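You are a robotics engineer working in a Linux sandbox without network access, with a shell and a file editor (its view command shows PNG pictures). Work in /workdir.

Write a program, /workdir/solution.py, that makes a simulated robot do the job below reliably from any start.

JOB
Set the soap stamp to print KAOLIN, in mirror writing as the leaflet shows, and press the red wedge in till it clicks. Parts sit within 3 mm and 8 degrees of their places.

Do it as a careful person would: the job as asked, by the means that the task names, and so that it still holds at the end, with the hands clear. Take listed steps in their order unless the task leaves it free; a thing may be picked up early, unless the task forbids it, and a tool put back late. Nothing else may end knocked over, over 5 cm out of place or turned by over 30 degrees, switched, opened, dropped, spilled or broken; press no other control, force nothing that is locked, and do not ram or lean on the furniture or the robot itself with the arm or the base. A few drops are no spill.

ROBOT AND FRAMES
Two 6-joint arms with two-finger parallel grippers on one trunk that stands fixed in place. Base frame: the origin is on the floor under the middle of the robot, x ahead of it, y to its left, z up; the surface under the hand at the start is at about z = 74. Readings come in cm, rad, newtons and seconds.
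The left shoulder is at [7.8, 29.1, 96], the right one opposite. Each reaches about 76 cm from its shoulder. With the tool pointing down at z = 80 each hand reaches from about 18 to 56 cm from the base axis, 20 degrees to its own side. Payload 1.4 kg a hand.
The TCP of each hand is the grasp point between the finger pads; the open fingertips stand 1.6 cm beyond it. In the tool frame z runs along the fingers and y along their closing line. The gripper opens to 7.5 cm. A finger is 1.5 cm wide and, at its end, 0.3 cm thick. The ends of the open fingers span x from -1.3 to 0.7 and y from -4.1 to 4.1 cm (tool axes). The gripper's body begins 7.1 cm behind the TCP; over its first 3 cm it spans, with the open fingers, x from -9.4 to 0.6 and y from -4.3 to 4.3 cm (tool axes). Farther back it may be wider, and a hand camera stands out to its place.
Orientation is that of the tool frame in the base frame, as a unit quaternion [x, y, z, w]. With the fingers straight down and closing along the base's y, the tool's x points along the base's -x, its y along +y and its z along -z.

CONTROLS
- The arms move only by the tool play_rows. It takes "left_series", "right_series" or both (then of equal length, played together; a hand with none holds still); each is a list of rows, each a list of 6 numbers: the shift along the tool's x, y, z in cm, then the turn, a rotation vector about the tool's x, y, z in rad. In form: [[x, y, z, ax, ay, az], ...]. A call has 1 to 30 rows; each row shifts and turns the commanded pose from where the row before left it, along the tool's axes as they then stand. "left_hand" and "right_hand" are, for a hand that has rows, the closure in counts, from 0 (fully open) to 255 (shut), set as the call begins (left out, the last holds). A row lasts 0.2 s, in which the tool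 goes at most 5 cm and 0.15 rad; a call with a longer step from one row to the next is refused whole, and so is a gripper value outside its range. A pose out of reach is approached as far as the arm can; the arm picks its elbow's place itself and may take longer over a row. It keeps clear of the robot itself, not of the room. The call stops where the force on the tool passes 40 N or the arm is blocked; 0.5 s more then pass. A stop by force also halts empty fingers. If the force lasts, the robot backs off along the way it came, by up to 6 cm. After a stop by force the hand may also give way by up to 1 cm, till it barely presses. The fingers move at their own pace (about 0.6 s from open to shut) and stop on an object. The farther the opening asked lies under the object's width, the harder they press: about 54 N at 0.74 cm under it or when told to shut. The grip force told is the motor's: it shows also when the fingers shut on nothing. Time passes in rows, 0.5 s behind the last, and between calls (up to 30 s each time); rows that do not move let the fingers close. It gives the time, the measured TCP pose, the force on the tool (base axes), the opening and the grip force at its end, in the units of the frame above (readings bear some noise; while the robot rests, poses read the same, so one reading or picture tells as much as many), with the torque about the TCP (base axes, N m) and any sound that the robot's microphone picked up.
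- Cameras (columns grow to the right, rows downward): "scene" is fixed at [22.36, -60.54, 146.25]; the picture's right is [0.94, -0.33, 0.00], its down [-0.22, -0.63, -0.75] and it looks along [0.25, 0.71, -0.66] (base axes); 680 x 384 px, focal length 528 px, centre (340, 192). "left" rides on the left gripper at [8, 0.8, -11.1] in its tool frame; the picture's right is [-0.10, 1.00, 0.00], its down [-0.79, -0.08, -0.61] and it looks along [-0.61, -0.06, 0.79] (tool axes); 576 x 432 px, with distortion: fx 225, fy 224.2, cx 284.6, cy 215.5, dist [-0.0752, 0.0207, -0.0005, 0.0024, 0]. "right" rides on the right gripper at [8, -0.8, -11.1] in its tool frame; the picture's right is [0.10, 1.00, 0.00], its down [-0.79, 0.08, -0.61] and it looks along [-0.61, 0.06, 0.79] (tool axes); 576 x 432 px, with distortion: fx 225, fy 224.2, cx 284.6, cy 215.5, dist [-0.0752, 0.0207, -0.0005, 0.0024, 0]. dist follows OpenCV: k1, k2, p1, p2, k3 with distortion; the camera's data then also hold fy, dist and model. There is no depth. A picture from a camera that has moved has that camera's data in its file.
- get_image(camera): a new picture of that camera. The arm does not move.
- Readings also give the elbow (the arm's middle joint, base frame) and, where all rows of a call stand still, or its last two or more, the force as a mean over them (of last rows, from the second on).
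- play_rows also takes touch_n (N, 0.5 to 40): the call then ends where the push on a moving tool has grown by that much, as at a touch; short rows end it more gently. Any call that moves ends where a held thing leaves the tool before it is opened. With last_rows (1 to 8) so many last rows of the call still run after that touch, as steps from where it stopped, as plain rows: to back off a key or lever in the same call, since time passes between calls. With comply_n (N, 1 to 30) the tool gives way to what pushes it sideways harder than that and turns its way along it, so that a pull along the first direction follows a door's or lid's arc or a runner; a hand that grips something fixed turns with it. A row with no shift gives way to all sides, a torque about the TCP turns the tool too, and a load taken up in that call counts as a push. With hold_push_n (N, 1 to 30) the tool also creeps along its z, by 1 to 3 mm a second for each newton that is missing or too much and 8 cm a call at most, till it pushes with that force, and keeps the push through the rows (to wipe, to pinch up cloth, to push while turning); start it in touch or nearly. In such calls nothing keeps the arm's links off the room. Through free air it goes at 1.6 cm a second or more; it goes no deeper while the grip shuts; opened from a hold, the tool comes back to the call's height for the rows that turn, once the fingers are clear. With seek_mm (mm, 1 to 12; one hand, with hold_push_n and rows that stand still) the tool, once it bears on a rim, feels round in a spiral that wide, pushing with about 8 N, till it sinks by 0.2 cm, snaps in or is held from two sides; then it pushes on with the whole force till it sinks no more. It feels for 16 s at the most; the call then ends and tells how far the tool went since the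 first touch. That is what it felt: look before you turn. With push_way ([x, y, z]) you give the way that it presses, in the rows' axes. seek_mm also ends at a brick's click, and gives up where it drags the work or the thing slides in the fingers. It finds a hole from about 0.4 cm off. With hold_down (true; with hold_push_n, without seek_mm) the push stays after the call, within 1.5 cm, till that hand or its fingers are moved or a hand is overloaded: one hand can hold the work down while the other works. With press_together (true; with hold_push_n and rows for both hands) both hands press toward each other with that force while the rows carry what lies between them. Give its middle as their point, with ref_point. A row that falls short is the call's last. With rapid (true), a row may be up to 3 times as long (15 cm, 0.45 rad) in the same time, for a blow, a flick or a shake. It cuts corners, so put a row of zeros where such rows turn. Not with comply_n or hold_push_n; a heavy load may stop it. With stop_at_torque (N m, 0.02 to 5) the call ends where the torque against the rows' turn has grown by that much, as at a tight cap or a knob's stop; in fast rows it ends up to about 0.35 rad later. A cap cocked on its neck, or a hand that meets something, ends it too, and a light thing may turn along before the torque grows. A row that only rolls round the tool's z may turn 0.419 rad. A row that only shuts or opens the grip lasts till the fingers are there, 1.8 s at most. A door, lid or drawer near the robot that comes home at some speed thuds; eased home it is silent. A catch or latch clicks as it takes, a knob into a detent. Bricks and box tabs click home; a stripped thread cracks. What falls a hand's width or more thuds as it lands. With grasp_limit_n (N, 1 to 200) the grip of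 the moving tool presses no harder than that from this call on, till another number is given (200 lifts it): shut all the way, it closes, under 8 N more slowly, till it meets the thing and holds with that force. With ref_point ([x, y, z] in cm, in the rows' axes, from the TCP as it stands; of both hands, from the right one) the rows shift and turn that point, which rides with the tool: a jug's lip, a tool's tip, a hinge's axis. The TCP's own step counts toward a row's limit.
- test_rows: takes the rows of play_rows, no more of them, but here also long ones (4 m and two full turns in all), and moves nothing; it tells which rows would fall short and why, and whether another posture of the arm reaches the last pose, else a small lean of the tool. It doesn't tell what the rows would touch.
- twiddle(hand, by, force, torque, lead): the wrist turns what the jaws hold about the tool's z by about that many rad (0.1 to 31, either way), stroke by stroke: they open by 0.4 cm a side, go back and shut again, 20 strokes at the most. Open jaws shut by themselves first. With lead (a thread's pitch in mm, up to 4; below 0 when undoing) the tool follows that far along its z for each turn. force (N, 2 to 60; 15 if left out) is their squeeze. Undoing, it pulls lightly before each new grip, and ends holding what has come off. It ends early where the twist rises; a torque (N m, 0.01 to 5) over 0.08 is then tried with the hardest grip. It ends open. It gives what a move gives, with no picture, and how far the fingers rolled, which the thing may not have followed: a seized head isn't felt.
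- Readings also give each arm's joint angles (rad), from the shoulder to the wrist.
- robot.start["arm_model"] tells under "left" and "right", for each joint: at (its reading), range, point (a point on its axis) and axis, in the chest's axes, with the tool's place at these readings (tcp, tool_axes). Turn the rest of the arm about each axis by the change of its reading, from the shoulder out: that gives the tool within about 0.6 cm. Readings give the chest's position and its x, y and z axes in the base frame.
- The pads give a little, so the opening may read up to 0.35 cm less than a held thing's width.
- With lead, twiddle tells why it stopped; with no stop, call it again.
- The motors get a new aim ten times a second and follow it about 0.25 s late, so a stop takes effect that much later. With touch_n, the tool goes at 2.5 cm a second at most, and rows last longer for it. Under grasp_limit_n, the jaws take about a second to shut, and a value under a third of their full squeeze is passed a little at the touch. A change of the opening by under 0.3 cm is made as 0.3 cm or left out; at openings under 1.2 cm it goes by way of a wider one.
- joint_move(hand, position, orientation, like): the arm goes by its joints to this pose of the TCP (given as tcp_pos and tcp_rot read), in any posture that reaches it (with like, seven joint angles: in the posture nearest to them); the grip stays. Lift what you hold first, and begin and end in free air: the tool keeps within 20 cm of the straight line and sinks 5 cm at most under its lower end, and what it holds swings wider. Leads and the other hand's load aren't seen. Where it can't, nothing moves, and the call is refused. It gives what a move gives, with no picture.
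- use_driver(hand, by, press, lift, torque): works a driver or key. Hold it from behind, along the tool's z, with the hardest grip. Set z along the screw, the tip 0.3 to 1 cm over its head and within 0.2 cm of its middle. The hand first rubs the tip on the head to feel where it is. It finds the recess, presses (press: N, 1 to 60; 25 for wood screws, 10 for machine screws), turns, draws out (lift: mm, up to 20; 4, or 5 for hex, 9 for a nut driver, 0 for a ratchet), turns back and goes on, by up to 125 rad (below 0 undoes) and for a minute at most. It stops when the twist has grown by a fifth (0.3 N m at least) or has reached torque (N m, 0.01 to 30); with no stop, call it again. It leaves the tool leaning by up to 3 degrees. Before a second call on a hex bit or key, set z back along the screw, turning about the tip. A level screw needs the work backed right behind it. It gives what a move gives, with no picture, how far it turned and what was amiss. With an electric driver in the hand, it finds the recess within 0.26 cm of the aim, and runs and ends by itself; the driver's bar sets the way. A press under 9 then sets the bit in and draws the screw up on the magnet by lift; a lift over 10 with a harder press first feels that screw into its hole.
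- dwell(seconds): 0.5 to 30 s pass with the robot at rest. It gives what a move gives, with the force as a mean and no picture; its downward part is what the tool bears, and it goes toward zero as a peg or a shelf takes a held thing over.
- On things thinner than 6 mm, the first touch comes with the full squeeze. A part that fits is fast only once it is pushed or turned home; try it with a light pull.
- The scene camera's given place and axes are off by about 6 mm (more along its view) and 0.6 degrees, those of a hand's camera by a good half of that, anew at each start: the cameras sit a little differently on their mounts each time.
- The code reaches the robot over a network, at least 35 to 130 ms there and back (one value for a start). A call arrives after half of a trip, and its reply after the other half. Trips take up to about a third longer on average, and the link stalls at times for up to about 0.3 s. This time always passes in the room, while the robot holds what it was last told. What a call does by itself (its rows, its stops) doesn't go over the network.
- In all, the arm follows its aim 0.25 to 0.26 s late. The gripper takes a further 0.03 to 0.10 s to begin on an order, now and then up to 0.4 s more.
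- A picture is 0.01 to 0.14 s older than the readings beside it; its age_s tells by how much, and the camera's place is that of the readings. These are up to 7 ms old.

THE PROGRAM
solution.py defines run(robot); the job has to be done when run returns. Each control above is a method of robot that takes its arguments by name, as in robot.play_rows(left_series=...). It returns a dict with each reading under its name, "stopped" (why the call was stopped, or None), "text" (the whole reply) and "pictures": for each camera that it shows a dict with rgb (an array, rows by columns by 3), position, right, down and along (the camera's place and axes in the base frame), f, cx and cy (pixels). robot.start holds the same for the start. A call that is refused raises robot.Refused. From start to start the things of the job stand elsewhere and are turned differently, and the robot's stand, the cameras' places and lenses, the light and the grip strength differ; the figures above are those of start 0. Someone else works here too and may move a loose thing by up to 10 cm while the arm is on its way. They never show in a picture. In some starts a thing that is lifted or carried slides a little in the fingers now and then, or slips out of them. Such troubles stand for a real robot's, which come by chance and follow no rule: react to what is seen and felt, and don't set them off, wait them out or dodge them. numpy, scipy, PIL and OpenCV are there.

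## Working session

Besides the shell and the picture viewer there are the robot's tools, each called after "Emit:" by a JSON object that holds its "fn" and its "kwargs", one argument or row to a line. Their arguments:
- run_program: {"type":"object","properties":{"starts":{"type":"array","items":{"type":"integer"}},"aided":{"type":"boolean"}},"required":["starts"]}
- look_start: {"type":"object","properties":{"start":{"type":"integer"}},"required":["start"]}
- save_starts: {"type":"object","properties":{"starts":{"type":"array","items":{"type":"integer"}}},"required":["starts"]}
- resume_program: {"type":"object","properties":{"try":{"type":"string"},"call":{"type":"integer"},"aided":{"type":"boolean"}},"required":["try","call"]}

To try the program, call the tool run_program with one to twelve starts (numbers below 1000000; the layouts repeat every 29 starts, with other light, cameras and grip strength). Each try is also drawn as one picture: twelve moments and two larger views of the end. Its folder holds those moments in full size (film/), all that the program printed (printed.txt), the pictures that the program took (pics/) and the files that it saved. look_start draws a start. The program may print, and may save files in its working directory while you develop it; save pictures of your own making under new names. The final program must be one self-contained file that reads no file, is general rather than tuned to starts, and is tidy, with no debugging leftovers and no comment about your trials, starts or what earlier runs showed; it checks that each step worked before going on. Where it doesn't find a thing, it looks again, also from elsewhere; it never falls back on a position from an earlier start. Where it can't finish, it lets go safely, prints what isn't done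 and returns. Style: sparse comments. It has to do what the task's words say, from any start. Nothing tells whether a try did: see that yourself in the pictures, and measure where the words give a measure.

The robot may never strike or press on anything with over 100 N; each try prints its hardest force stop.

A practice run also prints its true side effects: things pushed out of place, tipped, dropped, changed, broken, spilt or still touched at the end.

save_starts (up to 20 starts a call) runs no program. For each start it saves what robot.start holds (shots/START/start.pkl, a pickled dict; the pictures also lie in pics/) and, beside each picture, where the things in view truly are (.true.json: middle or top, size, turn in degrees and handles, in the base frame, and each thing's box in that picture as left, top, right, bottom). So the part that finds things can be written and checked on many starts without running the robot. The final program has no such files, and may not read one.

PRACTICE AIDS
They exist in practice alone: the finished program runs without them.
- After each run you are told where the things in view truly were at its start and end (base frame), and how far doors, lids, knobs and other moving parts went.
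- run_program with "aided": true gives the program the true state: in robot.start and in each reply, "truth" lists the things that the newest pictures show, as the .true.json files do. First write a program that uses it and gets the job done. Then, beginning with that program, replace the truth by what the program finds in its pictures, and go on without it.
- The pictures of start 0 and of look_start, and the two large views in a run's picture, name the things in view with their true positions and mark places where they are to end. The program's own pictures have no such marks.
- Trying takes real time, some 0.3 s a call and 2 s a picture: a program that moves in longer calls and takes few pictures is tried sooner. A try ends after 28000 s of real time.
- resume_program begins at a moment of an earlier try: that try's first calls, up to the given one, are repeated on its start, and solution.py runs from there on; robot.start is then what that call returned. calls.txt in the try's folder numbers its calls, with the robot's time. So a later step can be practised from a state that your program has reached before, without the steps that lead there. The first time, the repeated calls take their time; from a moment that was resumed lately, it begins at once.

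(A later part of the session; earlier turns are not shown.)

```bash
cd /workdir && cat src/p3_world.py
```

```text
# ---------------------------------------------------------------- what is known

TABLE_Z = 74.0


class Belief:
    """A joint Gaussian over named vectors."""

    def __init__(self):
        self.mean, self.covariance, self.index = np.zeros(0), np.zeros((0, 0)), {}

    def __getitem__(self, key):
        return self.mean[self.index[key]]

    def reset(self, key, spread, mean=0.0):
        if key not in self.index:
            self.index[key] = len(self.mean) + np.arange(len(spread))
            self.mean, self.covariance = (np.pad(a, (0, len(spread))) for a in (self.mean, self.covariance))
        self.loosen(key, spread, keep=0)
        self.mean[self.index[key]] = mean

    def loosen(self, key, spread, keep=1.0):
        i = self.index[key]
        self.mean[i] *= keep
        self.covariance[i] *= keep
        self.covariance[:, i] *= keep
        self.covariance[i, i] += np.square(spread)

    def update(self, keys, residual, noise, gate=26):
        """Pulls residual() toward zero, unless it is too far off to be believed."""
        i = np.concatenate([self.index[key] for key in keys])
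        mean = self.mean[i]

        def residual_at(x):
            self.mean[i] = x
            return residual()

        H, r = jacobian(residual_at, mean), residual_at(mean)
        S = H @ self.covariance[np.ix_(i, i)] @ H.T + noise
        if r @ np.linalg.solve(S, r) > gate:
            return False
        gain = self.covariance[:, i] @ H.T @ inv(S)
        self.mean -= gain @ r
        self.covariance -= gain @ S @ gain.T
        return True


@lru_cache(64)
def levers(q):
    """How far the hand's weight hangs out from each joint."""
    return -jacobian(lambda x: apply(forward(np.zeros(3), x), (-4, 0, -12)), np.array(q))[2]


# What lies between an arm's readings and its true pose: spread and mean.
ARM_ERRORS = {
    "zero": ([0.002, 0.003, 0.004, 0.022, 0.026, 0.04], [0, 0, 0.005, 0, 0, 0]),
    "sag": ([0, 1e-4, 5e-5, 7e-4, 22e-4, 0], [0, 2e-4, 0, 7e-4, 20e-4, 0]),
    "play": ([0.0015], [0.004]),
    "drift": ([0.001, 0.001, 0.001, 0.004, 0.004, 0.004], 0),
    "stand": ([0.3, 0.3, 0.3, 0.008, 0.008, 0.008], 0),
    "mount": ([0.35, 0.35, 0.35, 0.003, 0.003, 0.003], 0),
    "range": ([0.009, 0.007], [0, -0.005]),
}


class Limb:
    """One arm's readings, and the true poses that follow from them."""

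    def __init__(self, hand, start, belief):
        self.hand, self.belief = hand, belief
        self.keys = [(hand, kind) for kind in ARM_ERRORS]
        for key, (spread, mean) in zip(self.keys, ARM_ERRORS.values()):
            belief.reset(key, spread, mean)
        model = start["arm_model"][hand]
        self.base = np.r_[model["point"][0][:2], model["point"][1][2]] + start["chest position"]
        self.sense, self.finger_fits, self.shift, self.blurs = 0, 0, np.zeros(3), [0.6]
        self.read(start)
        self.mount = inv(self.read_pose) @ View(start["pictures"][hand]).read_pose
        self.last_look = self.joints

    def read(self, reply):
        self.read_pose = pose(self.shift + reply[f"{self.hand}_tcp_pos"],
                              Rotation.from_quat(reply[f"{self.hand}_tcp_rot"]).as_matrix())
        self.joints = inverse(self.base, self.read_pose)
        self.opening = reply[f"{self.hand}_gripper_width"]

    def error(self, kind):
        return self.belief[self.hand, kind]

    def slack(self, q, sense):
        """True joints less read joints; sense is the way the base joint last turned."""
        slack = self.error("zero") + self.error("drift") + self.error("sag") * levers(tuple(q))
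        slack[0] -= self.error("play")[0] * sense
        return slack

    def stand(self):
        return pose(self.base) @ step(self.error("stand")) @ pose(-self.base)

    def tool(self, q=None, sense=None):
        q, sense = (self.joints, self.sense) if q is None else (q, sense)
        return self.stand() @ forward(self.base, q + self.slack(q, sense))

    def camera(self, q=None, sense=None):
        return self.tool(q, sense) @ self.lens()

    def lens(self):
        return self.mount @ step(self.error("mount"))

    def joints_for(self, T, sense=0):
        """The readings at which the tool truly has this pose, or these poses close to each other."""
        q = inverse(self.base, inv(self.stand()) @ T, LEAST_BEND)
        return q - self.slack(q.reshape(-1, 6)[-1], sense)

    def begin_look(self, view):
        """A picture tells the pose more finely than the readings do, so these are shifted to agree."""
        seen = view.read_pose @ inv(self.mount)
        self.shift = self.shift + (seen - self.read_pose)[:3, 3]
        self.read_pose, self.joints = seen, inverse(self.base, seen)
        keep = 0.85 * np.exp(-norm(self.joints - self.last_look) / 0.5)
        self.belief.loosen((self.hand, "drift"), np.multiply(ARM_ERRORS["drift"][0], np.sqrt(1 - keep ** 2)), keep)
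        self.belief.loosen((self.hand, "zero"), np.multiply(ARM_ERRORS["zero"][0], 0.03))
        self.last_look = self.joints

    def see_fingers(self, view):
        fit = fit_fingers(view, inv(self.lens()), self.opening)
        if fit.cost < 0.2:
            self.finger_fits += self.belief.update(
                [(self.hand, "mount")], lambda: step_between(fit.pose, inv(self.lens()))[:3], 0.07 ** 2 * np.eye(3))

    def hide_hand(self, view):
        for side in (-1, 1):
            for piece in finger_pieces(self.opening, side):
                view.cover(view.hidden, apply(inv(self.lens()), piece), 3)
        row, column = int(view.centre[1] + 0.2 * view.focal[1]), int(view.centre[0])
        view.hidden[row:, column - 200:column + 200] = 1


def resting(name, M):
    """M set flat on the table, on the face that it is nearest to lying on."""
    axis = 2 if name == HOLDER else abs(M[2, :3]).argmax()
    up = M[:3, axis] * np.sign(M[2, axis])
    R = Rotation.align_vectors([UP], [up])[0].as_matrix() @ M[:3, :3]
    return pose((*M[:2, 3], TABLE_Z + (0 if name == HOLDER else SIZE[name][axis] / 2)), R)


def upright(M):
    return M[2, 2] > 0.5


def flipped_like(name, M, like):
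    return M @ spin(np.pi) if name in SYMMETRIC and np.trace(M[:3, :2].T @ like[:3, :2]) < 0 else M


def prior_of(spread):
    return np.diag(np.array(spread) ** -2.0)


def turned_prior(prior, M):
    """A prior given in the table's axes, in those of a part at M."""
    R = np.kron(np.eye(2), M[:3, :3])
    return R.T @ prior @ R


@dataclass
class Part:
    parent: str
    anchor: np.ndarray
    seen_from: float = np.inf


ON_TABLE = np.array([3, 3, 0.01, 0.003, 0.003, 0.3])
FALLEN_SPREAD = np.array([0.4, 0.4, 0.01, 0.003, 0.003, 0.1])
IN_HAND = np.array([0.15, 0.02, 0.15, 0.015, 0.03, 0.01])
IN_HOLDER = np.array([0.15, 0.04, 0.02, 0.01, 0.01, 0.02])
SLID = np.array([0.3, 0.02, 0.4, 0.03, 0.2, 0.02])
ASKEW = np.array([0.3, 0.1, 0.3, 0.2, 0.2, 0.2])
NUDGED = np.array([0.15, 0.15, 0, 0, 0, 0.02])
# What a fit is off by: a share of its range, then its pose.
FIT_NOISE = {TABLE: (0.016, [0.025, 0.025, 0.02, 0.02, 0.02, 0.014]),
             HAND: (0.04, [0.03, 0.03, 0.03, 0.04, 0.04, 0.03]),
             HOLDER: (0.016, [0.03, 0.02, 0.03, 0.02, 0.015, 0.008])}
BLOCK_PRIOR = prior_of([1, 1, 1, 0.07, 0.07, 0.5])
FALLEN_PRIOR = prior_of([1, 1, 0.1, 0.02, 0.02, 0.5])
HOLDER_PRIOR = prior_of([1, 1, 1, 0.07, 0.07, 0.2])
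HELD_PRIOR = prior_of([0.4, 0.4, 0.4, 0.1, 0.1, 0.1])
POSTURES = [turn(deg(axis)) for axis in ((0, 0, 0), (180, 0, 0), (90, 0, 0), (-90, 0, 0), (0, 90, 0), (0, -90, 0))]
WORK_AREA = (np.array([48.0, 8.0]), np.array([29.0, 42.0]))


class World:
    """Where the parts and the hands truly are, from all pictures so far."""

    def __init__(self, start):
        self.belief = Belief()
        self.limbs = {hand: Limb(hand, start, self.belief) for hand in HANDS}
        self.parts, self.last_place = {}, {}
        self.spots, self.view, self.holder_due = [], None, False
        self.clutter = Clutter()

    def put(self, name, parent, anchor, spread):
        self.parts[name] = Part(parent, anchor, self.parts[name].seen_from if name in self.parts else np.inf)
        self.belief.reset(name, spread)

    def forget(self, name):
        if name in self.parts:
            self.last_place[name] = self.place(name)[:2, 3]
            del self.parts[name]

    def attach(self, limb, name):
        """The fingers centre the block between them and, unless they hold its edges, square it up."""
        M = inv(limb.tool()) @ self.place(name)
        axis, R = abs(M[1, :3]).argmax(), np.eye(3)
        if limb.opening < SIZE[name][axis] + 0.05:
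            R = Rotation.align_vectors([(0, np.sign(M[1, axis]), 0)], [M[:3, axis]])[0].as_matrix()
        self.put(name, limb.hand, pose(M[:3, 3] * (1, 0, 1), R @ M[:3, :3]), IN_HAND)

    def detach(self, name, parent):
        M = self.place(name)
        if parent == TABLE:
            self.put(name, TABLE, resting(name, M), ON_TABLE)
        else:
            self.put(name, HOLDER, flipped_like(name, slot(name), inv(self.place(HOLDER)) @ M), IN_HOLDER)

    def on(self, parent):
        if parent == HOLDER and HOLDER not in self.parts:
            return []
        return [name for name, part in self.parts.items() if part.parent == parent and name != HOLDER]

    def excess(self, name):
        """How far a part in the holder stands toward the red end from its place."""
        return max(self.local(name)[0, 3] - slot(name)[0, 3], 0)

    def row_excess(self, name):
        return sum(self.excess(other) for other in ORDER[:ORDER.index(name)][-1:])

    def local(self, name):
        x, anchor = self.belief[name], self.parts[name].anchor
        return pose(anchor[:3, 3] + x[:3], turn(x[3:]) @ anchor[:3, :3])

    def place(self, name):
        if name not in self.parts:
            raise Setback(f"the {name} is out of sight")
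        parent = self.parts[name].parent
        if parent == TABLE:
            return self.local(name)
        return (self.place(HOLDER) if parent == HOLDER else self.limbs[parent].tool()) @ self.local(name)

    def strays(self):
        """Small things on the open table that have no name yet."""
        spots = [xy for xy in self.spots if np.all(abs(xy - WORK_AREA[0]) < WORK_AREA[1] - (3, 0))
                 and self.clutter.distance(np.array([(*xy, TABLE_Z + 2)]))[0] > 1
                 and self.clutter.bare_share(xy, 2.5, 4) > 0.6]
        if HOLDER in self.parts:
            holder = inv(self.place(HOLDER))
            spots = [xy for xy in spots if np.any(abs(apply(holder, (*xy, TABLE_Z))[:2]) > BASE_HALF + 0.5)]
        return spots

    def expected(self, limb, name):
        return inv(limb.camera()) @ self.place(name)

    def weigh(self, limb, name, fit):
        standing = self.parts[name].parent == TABLE and upright(self.parts[name].anchor)
        kind = int(name == HOLDER)
        ranging, spread = FIT_NOISE[HOLDER if kind else TABLE if standing else HAND]
        ray = np.r_[inv(fit.pose)[:3, 3] - kind * RIM * UP, 0, 0, 0]
        noise = inv(fit.information) * (1 + 3 * kind) + np.outer(ray, ray) * ranging ** 2 + np.diag(spread) ** 2

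        def residual():
            M = flipped_like(name, self.expected(limb, name), fit.pose)
            return step_between(fit.pose, M) - fit.offset - limb.error("range")[kind] * ray * norm(ray) / 28

        return self.belief.update(limb.keys + [name], residual, noise)

    def weigh_moved(self, limb, name, fit, spread):
        """As weigh, but where the fit is too far off, the part may have moved by this much."""
        if self.weigh(limb, name, fit):
            return True
        self.belief.loosen(name, spread)
        return self.weigh(limb, name, fit)

    def weigh_bearing(self, limb, name, seen, point=(0, 0, 0)):
        """Takes in only the direction in which this point of the part was seen."""
        direction = apply(seen, point) / norm(apply(seen, point))
        keys = limb.keys + [name] + [HOLDER] * (self.parts[name].parent == HOLDER)
        return self.belief.update(keys, lambda: np.cross(apply(self.expected(limb, name), point), direction),
                                  0.07 ** 2 * np.eye(3))

    def note(self, limb, name, fit):
        """Takes in a part seen on the table; a far sighting doesn't overrule a nearer one."""
        distance, known = norm(fit.pose[:3, 3]), self.parts.get(name)
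        if known and (known.parent != TABLE or not upright(known.anchor)):
            return False
        M = resting(name, limb.camera() @ fit.pose)
        if known:
            M = flipped_like(name, M, self.place(name))
        if not (known and self.weigh(limb, name, fit)):
            if known and np.all(abs(step_between(M, self.place(name))) < 8 * NUDGED + 0.1):
                return distance < 30 and self.weigh_moved(limb, name, fit, 3 * NUDGED)
            rivals = [other for other in self.on(TABLE) if norm(self.place(other)[:2, 3] - M[:2, 3]) < 1.3]
            rivals = set(rivals + [name] * bool(known))
            if distance > 30 and any(self.parts[other].seen_from < distance for other in rivals):
                return False
            for other in rivals - {name}:
                self.forget(other)
            self.put(name, TABLE, M, ON_TABLE)
            if not self.weigh(limb, name, fit):
                self.forget(name)
                return False
        self.parts[name].seen_from = min(self.parts[name].seen_from, distance)
        return True

    def covered(self, view, camera, names, grow=2):
        mask = view.hidden.copy()
        for name in names:
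            corners = apply(inv(camera) @ self.place(name), outline(name))
            if corners[:, 2].min() > 2:
                view.cover(mask, corners, grow)
        return mask

    def in_front(self, limb, name, others):
        return [other for other in others if norm(apply(self.expected(limb, other), shoulder(other) * UP))
                < norm(self.expected(limb, name)[:3, 3]) and other != name]

    def see_held(self, view, limb, name):
        self.belief.loosen(name, SLID / 10)
        mask = np.zeros_like(view.hidden)
        for other in self.in_front(limb, name, self.on(HOLDER)):
            view.cover(mask, apply(self.expected(limb, other), outline(other)), 3)
        patch = Patch(view, name, self.expected(limb, name), 16, mask, HAND)
        for sunk in (0, 0.4, 0.8):
            fit = patch.fit(name, inv(limb.camera()) @ raised(self.place(name), -sunk), HELD_PRIOR, 10)
            if fit.cost < 0.22:
                return (self.weigh_moved(limb, name, fit, SLID)
                        or (fit.cost < 0.13 and self.weigh_moved(limb, name, fit, ASKEW)))
        return False

    def track(self, limb, name, setting):
        """Whether a known block on the table shows in the last picture, however flat the view of it."""
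        if name not in self.parts:
            return False
        view, camera = self.view, limb.camera()
        mask = self.covered(view, camera, self.in_front(limb, name, self.on(TABLE)))
        patch = Patch(view, name, self.expected(limb, name), 12, mask, setting)
        guesses = [inv(camera) @ raised(self.place(name), height) for height in (0, -0.35, 0.35)]
        fit = min((patch.fit(name, guess, HELD_PRIOR, 10) for guess in guesses), key=lambda fit: fit.cost)
        if fit.cost < 0.25 and self.weigh_moved(limb, name, fit, NUDGED):
            return True
        if upright(self.place(name)):
            return fit.cost < 0.15 and self.weigh_bearing(limb, name, fit.pose)
        guess, overlap = Silhouette(view, name, guesses[0], mask).match(guesses[0])
        fit = Patch(view, name, guess, 12, mask, setting).fit(name, guess, HELD_PRIOR, 10)
        return overlap > 0.6 and fit.cost < 0.2 and self.weigh_moved(limb, name, fit, 5 * NUDGED)

    def see_seated(self, limb, name):
        """Whether the last picture shows the letter in its place in the row, the right way up."""
        view, M, top = self.view, self.expected(limb, HOLDER) @ slot(name), SIZE[name][2] / 2 * UP
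        if not view.free(view.project(apply(M, outline(name)[4:]))).all() or inv(M)[2, 3] < 0.45 * norm(M[:3, 3]):
            return False
        found, score = letter_in_row(view, name, M)
        if score < 0.65 or (name not in SYMMETRIC and score < letter_in_row(view, name, found @ spin(np.pi))[1]):
            return False
        if self.weigh_bearing(limb, name, found, top):
            return True
        self.belief.loosen(name, (0.4, 0, 0, 0, 0, 0))
        return self.weigh_bearing(limb, name, found, top)

    def sighting(self, limb):
        return self.view, limb, limb.joints, limb.sense

    def see_fallen(self, name, xy, sightings):
        """Tells from several pictures on which face the part lies at xy, if it is there."""
        others = [other for other in self.on(TABLE) + [HOLDER] * (HOLDER in self.parts) if other != name]
        looks = []
        for view, limb, q, sense in sightings:
            camera = limb.camera(q, sense)
            mask, M = self.covered(view, camera, others), inv(camera) @ pose((*xy, TABLE_Z + 1))
            if view.free(view.project(apply(M, outline(name))), mask).sum() > 5:
                looks.append((camera, Silhouette(view, name, M, mask), Patch(view, name, M, 16, mask)))
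        looks = [look for look in looks if look[1].area > 1.2]
        if not looks:
            return False

        def matched(M):
            poses, overlaps = [], []
            for camera, silhouette, _ in looks:
                seen, overlap = silhouette.match(inv(camera) @ M)
                ray = camera[:3, :3] @ seen[:3, 3]
                poses.append(pose(camera[:3, 3] + ray * (M[2, 3] - camera[2, 3]) / ray[2], M[:3, :3]))
                overlaps.append(overlap)
            return np.mean(overlaps) - 0.3 * np.var(poses, 0).sum(), poses

        def drawn(overlap, poses):
            fits = [patch.fit(name, inv(camera) @ M, turned_prior(FALLEN_PRIOR, M))
                    for M, (camera, _, patch) in zip(poses, looks)]
            score = np.mean([np.log(fit.total + 1) + 2 * min(fit.cost, 0.5) for fit in fits]) - 5 * overlap
            return score, resting(name, looks[-1][0] @ fits[-1].pose)

        guesses = [matched(resting(name, pose((*xy, 0)) @ spin(yaw) @ pose(R=R)))
                   for R in POSTURES for yaw in deg(np.arange(0, 360, 10))]
        likely = []
        for overlap, poses in sorted(guesses, key=lambda guess: -guess[0]):
            turns = [turn_of(inv(poses[0]) @ flipped_like(name, other[0], poses[0])) for _, other in likely]
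            if overlap > 0.7 and len(likely) < 12 and all(norm(t) > 0.5 for t in turns):
                likely.append((overlap, poses))
        if not likely:
            return False
        M = min((drawn(*guess) for guess in likely), key=lambda entry: entry[0])[1]
        self.put(name, TABLE, M, FALLEN_SPREAD)
        self.spots = [spot for spot in self.spots if norm(spot - M[:2, 3]) > 2]
        return True

    def see_holder(self, view, limb, search):
        mask = self.covered(view, limb.camera(), self.on(HOLDER) + self.on(TABLE))
        self.holder_due = False
        if HOLDER in self.parts and norm(self.expected(limb, HOLDER)[:3, 3]) < 50:
            M = self.expected(limb, HOLDER)
            if view.free(view.project(apply(M, outline(HOLDER)))).sum() > 1:
                fit = fit_holder(view, M, HOLDER_PRIOR, mask)
                self.holder_due = fit.total > 30
                if fit.cost < 0.3 and self.weigh(limb, HOLDER, fit):
                    return True
                if fit.cost < 0.15 and self.holder_due and norm(M[:3, 3]) < 30:
                    return self.weigh_moved(limb, HOLDER, fit, 3 * NUDGED)
        return search and self.find_holder(view, limb)

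    def find_holder(self, view, limb):
        row = [apply(self.local(name), outline(name)) for name, part in self.parts.items() if part.parent == HOLDER]
        guess, score = holder_guess(view, inv(limb.camera()) @ pose((*WORK_AREA[0], TABLE_Z)), WORK_AREA[1])
        if score < (0.3 if row else 0.6):
            return False

        def fitted(M):
            for _ in range(1 + bool(row)):
                mask = view.hidden.copy()
                for corners in row:
                    view.cover(mask, apply(M, corners), 1)
                fit = fit_holder(view, M, HOLDER_PRIOR, mask)
                M = inv(limb.camera()) @ resting(HOLDER, limb.camera() @ fit.pose)
            return fit

        starts = product((0, -0.8, 0.8, -1.6, 1.6), (0, -0.2, 0.2)) if row else [(0, 0)]
        fit = min((fitted(guess @ pose((0, aside, 0)) @ spin(angle)) for aside, angle in starts),
                  key=lambda fit: (fit.cost - 1) * fit.total)
        if fit.cost > 0.3:
            return False
        first_shown = row and letter_in_row(view, ORDER[0], fit.pose @ slot(ORDER[0]))[1] > 0.65
        return (first_shown or red_end_shown(view, fit.pose)) and self.note(limb, HOLDER, fit)

    def see_blocks(self, view, limb, middle, half):
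        mask = self.covered(view, limb.camera(), [HOLDER] * (HOLDER in self.parts) + self.on(HOLDER))
        camera = limb.camera()

        def plain(xy):
            """Whether a block there would show well."""
            M = pose((*xy, TABLE_Z + 1.2))
            pixels = view.project(apply(inv(camera) @ M, outline(WEDGE)))
            away = camera[:3, 3] - M[:3, 3]
            return (norm(away) < 46 and away[2] > np.sin(deg(36)) * norm(away) and view.free(pixels, mask).all()
                    and np.all(abs(xy - middle) < half))

        level = inv(camera) @ pose((*middle, TABLE_Z + 1.2))
        spots = [(camera @ M)[:2, 3] for M in block_spots(view, level, half, mask)]
        due = [self.place(name)[:2, 3] for name in self.on(TABLE)]
        due = [xy for xy in due if plain(xy) and all(norm(xy - spot) > 1.5 for spot in spots)]
        self.spots = [xy for xy in self.spots if not plain(xy) and all(norm(xy - spot) > 2 for spot in spots)]
        seen = set()
        for xy in filter(plain, spots + due):
            hints = [(name, self.expected(limb, name)) for name in self.on(TABLE) if norm(self.place(name)[:2, 3] - xy) < 1.5]
            if any(not upright(self.place(name)) for name, _ in hints):
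                continue
            found = identify(view, inv(camera) @ pose((*xy, TABLE_Z + 1.2)), BLOCK_PRIOR, mask, hints)
            if found and found[0] not in seen and self.note(limb, *found):
                seen.add(found[0])
                if len(limb.blurs) < 30:
                    name, fit = found
                    limb.blurs.append(Patch(view, name, fit.pose, 7, mask).best_blur(name, fit.pose))
        known = [self.place(name)[:2, 3] for name in self.on(TABLE)]
        spots = [xy for xy in spots if HOLDER in self.parts and coloured(view, inv(camera) @ pose((*xy, TABLE_Z + 1.2)))]
        self.spots = [xy for xy in self.spots + spots if all(norm(xy - other) > 2 for other in known)]
        return seen

    def observe(self, hand, picture, area=None, holder_wanted=False):
        """Takes in a picture and tells which parts it showed; area is where to look for loose blocks."""
        limb = self.limbs[hand]
        view = View(picture, np.median(limb.blurs))
        limb.begin_look(view)
        if limb.opening > FULL_OPENING - 0.3 and limb.finger_fits < 4:
            limb.see_fingers(view)
        limb.hide_hand(view)
        seen = {name for name in self.on(hand) if self.see_held(view, limb, name)}
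        view.hidden = self.covered(view, limb.camera(), self.on(hand), 3)
        if self.see_holder(view, limb, holder_wanted or HOLDER not in self.parts):
            seen.add(HOLDER)
        if area is not None:
            seen |= self.see_blocks(view, limb, *area)
            parts = self.covered(view, limb.camera(), seen - set(self.on(hand)), 4) > view.hidden
            self.clutter.add(view, limb, parts, [self.place(name)[:2, 3] for name in seen])
        self.view = view
        return seen


class Clutter:
    """How high other things may stand: a place is free where the table was seen through it."""

    ORIGIN, SHAPE = np.array([10.0, -60.0, TABLE_Z]), (80, 135, 36)
    UNSEEN, LOW, EDGE, LEAN = 18.0, 3.0, 23.0, 2.2

    def __init__(self):
        self.cells = np.moveaxis(np.indices(self.SHAPE[:2]), 0, -1) + self.ORIGIN[:2]
        self.heights = self.UNSEEN + np.maximum(self.cells[..., 0] - 68, 0)
        self.near_parts = np.zeros(self.SHAPE[:2], bool)
        self.waiting, self.distances = [], None

    def add(self, view, limb, parts, places):
        for xy in places:
            self.near_parts |= norm(self.cells - xy, axis=-1) < 14
        brassy, ruddy = cv2.blur(view.brassy, (5, 5)), cv2.blur(view.ruddy, (5, 5))
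        table = (brassy > -0.09) & (brassy < 0.15) & (ruddy > -0.05) & (ruddy < 0.12) & (view.image[..., 1] > 0.3)
        table = cv2.morphologyEx((table & (view.hidden == 0)).astype(np.uint8), cv2.MORPH_OPEN, np.ones((5, 5)))
        _, labels, stats, _ = cv2.connectedComponentsWithStats(table)
        table = (table > 0) & (stats[labels, cv2.CC_STAT_AREA] > 12000)
        blocked = cv2.dilate((~(table | parts)).astype(np.uint8), np.ones((3, 3)))
        self.waiting.append((view, blocked, limb, limb.joints, limb.sense))

    def carve(self):
        """Done as late as can be, when the cameras' poses are known best."""
        levels = np.arange(26)
        voxels = np.moveaxis(np.indices((*self.SHAPE[:2], len(levels))), 0, -1) + self.ORIGIN
        for view, blocked, limb, q, sense in self.waiting:
            camera = limb.camera(q, sense)
            points = apply(inv(camera), voxels)
            distance = norm(points, axis=-1)
            free = (view.free(view.project(points), blocked) & (points[..., 2] > 0.45 * distance)
                    & (camera[2, 3] - voxels[..., 2] > 0.45 * distance))
            free = free[..., :-1] & free[..., 1:]
            self.heights = np.minimum(self.heights, np.where(free.any(-1), free.argmax(-1), np.inf))
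        self.waiting = []
        # Polished things mirror the table, so away from the parts anything at all counts as tall.
        heights = np.where(self.near_parts | (self.heights < 2), self.heights, np.maximum(self.heights, self.UNSEEN))
        heights = np.minimum(heights, self.leaflets(heights > self.LOW))
        heights[(heights <= self.LOW) | (self.cells[..., 0] < self.EDGE)] = 0
        self.distances = ndimage.distance_transform_edt(np.arange(self.SHAPE[2]) >= heights[..., None])

    def leaflets(self, tall):
        """Long straight things at the back are leaflets, and those lean away."""
        lines = [cv2.line(np.zeros((13, 27), np.uint8), (0, k), (26, 12 - k), 1) for k in range(13)]
        back = (tall & (self.cells[..., 0] > 55)).astype(np.uint8)
        straight = np.max([cv2.morphologyEx(back, cv2.MORPH_OPEN, line) for line in lines], 0)
        straight = cv2.dilate(straight, np.ones((3, 5))) & back
        return np.where(straight, 1 + self.LEAN * np.cumsum(straight, 0), np.inf)

    def distance(self, points):
        if self.waiting:
            self.carve()
        return ndimage.map_coordinates(self.distances, np.moveaxis(points - self.ORIGIN, -1, 0),
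                                       order=1, mode="nearest") - 0.5

    def bare_share(self, xy, inner, outer):
        if self.waiting:
            self.carve()
        away = norm(self.cells - xy, axis=-1)
        return np.mean(self.heights[(away >= inner) & (away < outer)] <= 1)
```

```bash
cd /workdir && cat src/p4_plan.py
```

```text
# ---------------------------------------------------------------- planning

# Balls round the gripper, wrist and camera, with room to spare: x, y, z in the tool, and radius.
HAND_BALLS = np.array([(x, y, -8.3, 2.1) for x in np.linspace(-8.5, -0.3, 4) for y in np.linspace(-3.4, 3.4, 4)]
                      + [(-4.4, 0, z, 5.4) for z in (-13, -17, -21, -25)]
                      + [(x, y, z, 2.05) for x, z in ((9.65, -11.3), (7.75, -12.7)) for y in (-1.3, 1.3)]
                      + [(4.5, 0, -13, 3.0)])
FOREARM_RADIUS = 4.5
FIXED_BOXES = [(pose((0, 0, TABLE_Z - 50)), (200, 200, 50)), (pose((0, 0, 0)), (16.3, 70, 84.5)),
               (pose((0, 0, 0)), (12, 70, 130))]
TILTS = deg([-12, 0, 10, 20, 30, 38, 44])
FAR_TILTS = deg([44, 48, 50, 52])
TIPPING = deg([(44, -36), (-34, 46), (44, -30), (-30, 44)])
OPEN_BY, CONTACT_GRID = 1.3, 0.04
LOOK_RISE, SLOT_RISE, CARRY_RISE = 5.0, 3.6, 6.5
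ROOMY, TIGHT, STRETCHED = 1.8, 1.0, 0.2
LIFT = np.array([0, -1, 0, 1, 0, 0])
SKEWS = deg([-15, 15, -30, 30, 45])
# Poses high over everything, for the left hand: position, yaw and tilt.
PARK = ((28, 42, 98), 0, 9)
SURVEY = (((31, 24, 96), 0, 5), ((32, 4, 96), -25, 5), ((48, 6, 96), -15, 20), ((47, 28, 96), 5, 15))


def high_pose(hand, position, yaw, tilt):
    return pose(np.multiply(position, (1, SIDE[hand], 1)), facing(deg(yaw) * SIDE[hand], deg(tilt)))


@lru_cache(None)
def hand_balls(opening):
    heights, backs, thicknesses = np.transpose(FINGER_CUTS)
    fingers = [(x, side * (opening / 2 + np.interp(h, heights, thicknesses)), TIP - h, 0.25 + 0.08 * h)
               for h in (0, 0.7, 1.4, 2.2, 3.2, 4.7, 6.5) for side in (-1, 1)
               for x in np.linspace(np.interp(h, heights, backs), FINGER_FRONT, 3 + int(h / 2))]
    return np.r_[HAND_BALLS, fingers]


def box_of(name, M):
    if name == HOLDER:
        return M, (*BASE_HALF, RIM)
    return M, SIZE[name] / 2


def box_distances(boxes, points):
    frames, halves = np.array([inv(M) for M, _ in boxes]), np.array([half for _, half in boxes])
    beyond = abs(points @ frames[:, :3, :3].transpose(0, 2, 1) + frames[:, None, :3, 3]) - halves[:, None]
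    return (norm(np.maximum(beyond, 0), axis=-1) + np.minimum(beyond.max(-1), 0)).min(0)


@lru_cache(None)
def finger_contact(tilt, depth):
    """Where a finger's face lies within depth of its lowest point, and the TCP's height over that point."""
    heights, backs, _ = np.transpose(FINGER_CUTS)
    x, h = np.meshgrid(np.arange(FINGER_FRONT, -4, -CONTACT_GRID), np.arange(0, 3, CONTACT_GRID))
    points = np.stack([x, 0 * x, TIP - h], -1)[x > np.interp(h, heights, backs)] @ facing(0, tilt).T
    lowest = points[:, 2].min()
    return points[points[:, 2] < lowest + depth, 0], -lowest


@dataclass
class Grip:
    hand: str
    tool: np.ndarray
    width: float
    merit: float
    goal: np.ndarray = None


def grip_on(hand, name, M, yaw, tilt, tip_height, shun=0):
    """A grip across a block at M, in its frame; the fingers don't overhang the side opposite to shun."""
    level = pose(M[:3, 3]) @ spin(yaw)
    corners = apply(inv(level) @ M, solid(name)[0])
    low, high = corners.min(0), corners.max(0)
    width = np.ptp(apply(inv(level) @ M, outline(name))[:, 1])
    xs, tcp_height = finger_contact(tilt, round(high[2] - low[2] - tip_height, 1))
    offset = -xs.mean()
    if shun:
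        offset = shun * max(shun * offset, 0.12 - high[0] - (shun * xs).min())
    area = np.sum(abs(xs + offset) < high[0]) * CONTACT_GRID ** 2
    tool = inv(M) @ level @ pose((offset, 0, low[2] + tip_height + tcp_height), facing(0, tilt))
    return Grip(hand, tool, width, 2 * min(area, 0.9) - 5 * (tilt - deg(12)) ** 2)


def level_heading(M):
    axis = M[:3, abs(M[2, :3]).argmin()]
    return np.arctan2(axis[1], axis[0])


def best_of(grips):
    return max((grip for grip in grips if grip.merit > -np.inf), key=lambda grip: grip.merit, default=None)


class Planner:
    def __init__(self, world):
        self.world = world
        self.random = np.random.default_rng(0)
        self.failures = []

    def whim(self, *shape):
        """Chance grows with the failures, so that the same plan isn't made over and over."""
        return 0.15 * max(len(self.failures) - 1, 0) * self.random.normal(size=shape)

    def boxes(self, hand, ignore=()):
        world = self.world
        parked = high_pose(HANDS[hand == HANDS[0]], *PARK)
        boxes = FIXED_BOXES + [(parked @ pose((0.5, 0, -15)), (11, 6.5, 17))]
        boxes += [(pose((*xy, TABLE_Z + 1.2)), (0.9, 0.9, 1.2)) for xy in world.strays()]
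        names = world.on(TABLE) + world.on(HOLDER) + [HOLDER] * (HOLDER in world.parts)
        return boxes + [box_of(name, world.place(name)) for name in names if name not in ignore]

    def clearance(self, poses, balls, boxes):
        points = (balls[:, :3] @ poses[:, :3, :3].transpose(0, 2, 1) + poses[:, None, :3, 3]).reshape(-1, 3)
        radii = np.tile(balls[:, 3], len(poses))
        return min((box_distances(boxes, points) - radii).min(),
                   (self.world.clutter.distance(points) - np.maximum(radii, 0.6)).min())

    def merit(self, hand, T, opening, boxes, rise=LOOK_RISE, least_room=TIGHT):
        """How comfortably the tool comes down to T."""
        poses = np.array([raised(T, height) for height in (rise + 1.5, rise / 2, 0)])
        limb = self.world.limbs[hand]
        if joint_room(inverse(limb.base, poses, LEAST_BEND)) < 0:
            return -np.inf
        q = limb.joints_for(poses)
        room, short = joint_room(q), norm((limb.tool(q[-1], 0) - T)[:3, 3])
        if room < least_room or short > 0.5:
            return -np.inf
        clear = min(self.clearance(poses, hand_balls(round(opening, 1)), boxes),
                    self.world.clutter.distance(forearm(limb.base, q[-1])).min() - FOREARM_RADIUS)
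        if clear < 0:
            return -np.inf
        failures = sum(other == hand and not far_apart(F, raised(T, F[2, 3] - T[2, 3]), 2, 0.25) for other, F in self.failures)
        return 0.5 * min(room, 3) + 2 * min(clear, 0.6) - 5 * short - 1.5 * failures + self.whim()

    def insertions(self, name, holder, tilts=TILTS, least_room=TIGHT):
        """The grips with which the part can be set into a holder at this pose."""
        grips, M = [], holder @ slot(name)
        for hand in HANDS:
            boxes = self.boxes(hand, [HOLDER, name] + self.world.on(HOLDER))
            for side, tilt in product((1, -1), tilts):
                grip = grip_on(hand, name, M, heading(M) + np.pi * (side < 0), tilt,
                               RIM - FLOOR + 0.22, side * (name != ORDER[0]))
                grip.merit += self.merit(hand, M @ grip.tool, grip.width + OPEN_BY, boxes, SLOT_RISE, least_room)
                grip.merit += 0.12 * side * slot(name)[0, 3]
                grip.goal = np.eye(4)
                grips += [grip] * bool(grip.merit > -np.inf)
        return grips

    def fetching(self, name, M, insertions, boxes):
        """The best grip that takes an upright block from M straight to its slot."""
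        grips = []
        for grip, flip in product(insertions, (spin(0), spin(np.pi))[:1 + (name in SYMMETRIC)]):
            merit = self.merit(grip.hand, M @ flip @ grip.tool, grip.width + OPEN_BY, boxes[grip.hand])
            grips.append(Grip(grip.hand, flip @ grip.tool, grip.width, grip.merit + merit, flip))
        return best_of(grips)

    def free_places(self, name, near):
        boxes = self.boxes(HANDS[0], [name])[len(FIXED_BOXES):]
        places = np.array([(x, y, TABLE_Z + 1) for x in range(28, 57, 3) for y in range(-21, 37, 3)], float)
        places = places[box_distances(boxes, places) > 4, :2]
        cost = norm(places - near, axis=1) + 1.5 * norm((places - (40, 0)) * (1, 0.5), axis=1)
        chosen = []
        for xy in places[np.argsort(cost + 10 * self.whim(len(cost)))]:
            if all(norm(xy - other) > 5 for other in chosen) and self.world.clutter.bare_share(xy, 0, 4) == 1:
                chosen.append(xy)
        return chosen[:10]

    def loose_grips(self, name, M, tilts, boxes, skews=(0,), far=False):
        """The grips that can take the block off the table; a skew one holds it by two edges."""
        grips = []
        tip_height = max(0.4, M[2, 3] - lowest(name, M) + (0.15 if far else -0.3))
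        for hand, quarter, skew, tilt in product(HANDS, range(4), skews, tilts):
            grip = grip_on(hand, name, M, level_heading(M) + quarter * np.pi / 2 + skew, tilt, tip_height)
            grip.merit += self.merit(hand, M @ grip.tool, grip.width + OPEN_BY, boxes[hand],
                                     least_room=STRETCHED if far else TIGHT) - bool(skew)
            grips += [grip] * bool(grip.merit > -np.inf)
        return sorted(grips, key=lambda grip: -grip.merit)

    def set_down(self, name, grip, R, places, boxes, drop=0.0):
        """The grip with the best goal on the table for a block turned like R about any upright axis."""
        height = drop - lowest(name, pose(R=R))
        for xy in places:
            goals = [pose((*xy, TABLE_Z + height)) @ spin(yaw) @ pose(R=R) for yaw in deg(np.arange(0, 360, 30))]
            found = best_of(Grip(grip.hand, grip.tool, grip.width, grip.merit + self.merit(
                grip.hand, goal @ grip.tool, grip.width + OPEN_BY, boxes[grip.hand]), goal) for goal in goals)
            if found:
                return found

    def righting(self, name, M, places, boxes):
        """A grip and a goal that roll a fallen block a quarter turn toward upright."""
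        for first, last in TIPPING:
            for grip in self.loose_grips(name, M, [first], boxes):
                axis = (M @ grip.tool)[:3, 1]
                R = turn(axis * (first - last)) @ M[:3, :3]
                found = R[2, 2] > M[2, 2] + 0.5 and self.set_down(name, grip, R, places, boxes)
                if found:
                    return found

    def staging(self, M, grips, places, onward, boxes):
        """One of the grips, with a goal on the table from which onward() finds a way."""
        found = []
        for xy in places:
            for yaw in deg(np.arange(0, 360, 30)):
                goal = pose((*xy, M[2, 3])) @ spin(yaw) @ pose(R=M[:3, :3])
                there = best_of(Grip(grip.hand, grip.tool, grip.width, grip.merit + self.merit(
                    grip.hand, goal @ grip.tool, grip.width + OPEN_BY, boxes[grip.hand]), goal) for grip in grips)
                further = there and onward(goal)
                if further:
                    there.merit += further.merit
                    found.append(there)
            if len(found) > 5:
                break
        return best_of(found)

    def next_move(self, name):
        """A grip on the block, and whether it leads into the holder rather than back to the table."""
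        world = self.world
        M, boxes = world.place(name), {hand: self.boxes(hand, [name]) for hand in HANDS}
        places = self.free_places(name, M[:2, 3])
        if upright(M):
            ways = (partial(self.fetching, name, insertions=self.insertions(name, world.place(HOLDER), *ease), boxes=boxes)
                    for ease in ((TILTS[:4], ROOMY), (TILTS[:5], ROOMY), (TILTS, TIGHT)))
        else:
            ways = [partial(self.righting, name, places=places, boxes=boxes)]
        grips = self.loose_grips(name, M, TILTS, boxes)
        if not grips or grips[0].merit < 1.5:
            grips += self.loose_grips(name, M, TILTS, boxes, SKEWS)[:6]
        grips = grips or self.loose_grips(name, M, FAR_TILTS, boxes, (0, *SKEWS), far=True)[:6]
        for onward in ways:
            grip = onward(M)
            if grip:
                return grip, upright(M)
            grip = self.staging(M, grips, places, onward, boxes)
            if grip:
                return grip, False
        return None, False

    def handy(self, holder, tilts):
        """Whether the whole row can be set with ease into a holder at this pose."""
        return all(self.insertions(name, holder, tilts, ROOMY) for name in ORDER)

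    def holder_grips(self, boxes, tilts, least_room):
        """Grips across the holder's base or, failing those, on an end wall of its empty channel."""
        M, grips = self.world.place(HOLDER), []
        holds = [(x, yaw, 2 * BASE_HALF[1], 0.9, FRAME_FOOT) for x in (-4.4, -2.2, 0, 2.2, 4.4) for yaw in (0, np.pi)]
        if not self.world.on(HOLDER):
            middle, wall = (FRAME_HALF[0] + MOUTH_HALF[0]) / 2, FRAME_HALF[0] - MOUTH_HALF[0]
            holds += [(x * middle, y * np.pi / 2, wall, FLOOR + 0.1, RIM) for x, y in product((-1, 1), repeat=2)]
        for hand, (x, yaw, width, low, high), tilt in product(HANDS, holds, tilts):
            xs, tcp_height = finger_contact(tilt, round(high - low, 1))
            tool = pose((x, 0, 0)) @ spin(yaw) @ pose((-(xs.min() + xs.max()) / 2, 0, low + tcp_height), facing(0, tilt))
            merit = self.merit(hand, M @ tool, width + OPEN_BY, boxes[hand], CARRY_RISE, least_room)
            if merit > -np.inf and self.clearance((M @ tool)[None], HAND_BALLS, [box_of(HOLDER, M)]) > 0:
                grips.append(Grip(hand, tool, width, merit + width - abs(x) / 2 - 3 * tilt ** 2))
        return sorted(grips, key=lambda grip: -grip.merit)

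    def carrying(self):
        """A grip and a goal that bring the holder, in a straight line, to a handy and open place."""
        world = self.world
        M = world.place(HOLDER)
        boxes = {hand: self.boxes(hand, [HOLDER] + world.on(HOLDER)) for hand in HANDS}
        body = np.array([(x, y, 1.3, 2.2) for x in np.linspace(-5.5, 5.5, 6) for y in (-1.5, 1.5)])
        goals = [pose((x - M[0, 3], y - M[1, 3], 0)) @ M @ spin(yaw)
                 for x, y, yaw in product(range(33, 52, 3), range(-21, 31, 3), deg(np.arange(-60, 61, 20)))]

        def appeal(goal):
            room = self.clearance(goal[None], body, boxes[HANDS[0]][len(FIXED_BOXES):])
            way = step_between(M, goal)
            if room < 1.5 or norm(way[:3]) < 6 or world.clutter.bare_share(goal[:2, 3], 0, 7) < 1:
                return -np.inf
            return min(room, 5) - 0.15 * norm(way[:3]) - abs(way[5]) - 0.2 * norm((goal[:2, 3] - (40, 0)) * (1, 0.3))

        def passable(grip, goal):
            """Whether the way is roomy, or at least no tighter than its beginning."""
            def margins(path):
                return np.array([joint_room(world.limbs[grip.hand].joints_for(path)),
                                 self.clearance(path, hand_balls(round(grip.width, 1)), boxes[grip.hand]),
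                                 self.clearance(path @ inv(grip.tool), body, boxes[grip.hand])])

            A, B = raised(M @ grip.tool, CARRY_RISE), raised(goal @ grip.tool, CARRY_RISE)
            path = np.array([A @ step(step_between(A, B) * share) for share in np.linspace(0, 1, 15)])
            return (self.merit(grip.hand, goal @ grip.tool, grip.width + OPEN_BY, boxes[grip.hand], CARRY_RISE) > -np.inf
                    and np.all(margins(path) > np.minimum((TIGHT, 0, 0.5), margins(path[:1]) - 0.1)))

        appeals = [appeal(goal) for goal in goals]
        ranked = [goals[k] for k in np.argsort(appeals)[::-1] if appeals[k] > -np.inf]
        for ease in ((TILTS, TIGHT), (np.r_[TILTS[-2], FAR_TILTS], STRETCHED)):
            grips = self.holder_grips(boxes, *ease)[:6]
            for grip, goal in (*product(grips, ranked[:40]), *product(grips, ranked[40:400:3])):
                if passable(grip, goal) and self.handy(goal, TILTS[1:4]):
                    return Grip(grip.hand, grip.tool, grip.width, 0, goal)

    def unloading(self, limb, name):
        """A goal on the table for the block in the hand."""
        M, grip = self.world.place(name), Grip(limb.hand, inv(self.world.local(name)), limb.opening, 0)
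        places, boxes = self.free_places(name, M[:2, 3]), {limb.hand: self.boxes(limb.hand)}
        for drop, R in product((0, 0.8), (resting(name, M)[:3, :3], M[:3, :3])):
            found = self.set_down(name, grip, R, places, boxes, drop)
            if found:
                return found

    def viewpoint(self, hand, point, distance, bearing=None):
        """A tool pose from which the camera looks at the point, if possible along this bearing."""
        limb, boxes = self.world.limbs[hand], self.boxes(hand)
        outward = np.arctan2(*(point[:2] - limb.base[:2])[::-1])
        sight, best = turn([0, deg(-18), 0])[:, 2], (-np.inf, None)
        for yaw, tilt, extra in product(deg(np.arange(-120, 121, 30)), deg([0, 12, 24, 32]), (0, 6, 12)):
            R = facing(outward + yaw, tilt)
            T = pose(point - R @ (limb.mount[:3, 3] + (distance + extra) * sight), R)
            if bearing is None:
                astray = abs(yaw) / 4 + 2 * tilt
            else:
                astray = 2 * abs(wrap(outward + yaw - bearing)) + 2 * abs(tilt - deg(24))
            merit = self.merit(hand, T, limb.opening, boxes, 0) - astray - extra / 8
            if merit > best[0]:
                merit -= 4 * (self.world.clutter.distance(point - np.outer(range(4, distance), R @ sight)).min() < 0.5)
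            if merit > best[0] and self.clearance(T[None], self.hand_and_load(limb), boxes) > 2:
                best = merit, T
        return best

    def hand_and_load(self, limb):
        loads = [np.c_[apply(self.world.local(name), outline(name)), np.full(8, 0.3)] for name in self.world.on(limb.hand)]
        return np.vstack([hand_balls(round(limb.opening, 1)), *loads])

    def hemmed_in(self, limb):
        """Whether the hand had better go straight up before it goes anywhere else."""
        balls, boxes = self.hand_and_load(limb), self.boxes(limb.hand)
        here, above = (self.clearance(raised(limb.tool(), height)[None], balls, boxes) for height in (0, 3))
        return here < 0.8 and above > here + 0.2 and joint_room(limb.joints_for(raised(limb.tool(), 3))) > 0.3

    def lifts(self, limb, q):
        """Joints that hold the hand ever higher over where q has it."""
        T, found = forward(limb.base, q), [q]
        for height in (3, 6, 10, 15, 21):
            above = inverse(limb.base, raised(T, height))
            found.append(above if joint_room(above) > 0.5 else np.clip(found[-1] + 0.1 * LIFT, JOINT_LOW + 0.05, JOINT_HIGH - 0.05))
        return found

    def route(self, limb, goal):
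        """Joint waypoints to the goal, as low as leaves the hand and its load clear."""
        balls, boxes = self.hand_and_load(limb), self.boxes(limb.hand)
        boxes[1:3] = [(M, np.subtract(half, 1.5)) for M, half in boxes[1:3]]

        def clear(a, b):
            path = np.linspace(a, b, 2 + int(abs(b - a)[:3].max() / 0.04 + abs(b - a)[3:].max() / 0.15))
            offset = limb.slack(b, 0)
            return self.clearance(np.array([limb.stand() @ forward(limb.base, q + offset) for q in path]), balls, boxes)

        def legs(q):
            least = min(clear(q, q), 1.0) - 0.3
            return [(k, above, clear(q, above) - least) for k, above in enumerate(self.lifts(limb, q))]

        def direct(start, end):
            options = []
            for (up, a, first), (down, b, last) in sorted(product(legs(start), legs(end)), key=lambda p: p[0][0] + p[1][0]):
                options.append((min(first, last, clear(a, b) - 1.2), [a] * (up > 0) + [b] * (down > 0) + [end]))
                if options[-1][0] > 0:
                    break
            return max(options, key=lambda option: option[0])

        spare, waypoints = direct(limb.joints, goal)
        if spare < 0:
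            hub = limb.joints_for(pose((34, 18 * SIDE[limb.hand], 98), facing(0, 0)))
            (first, there), (last, onward) = direct(limb.joints, hub), direct(hub, goal)
            if min(first, last) > spare + 0.2:
                spare, waypoints = min(first, last), there + onward
        return waypoints if spare > -0.8 else None
```

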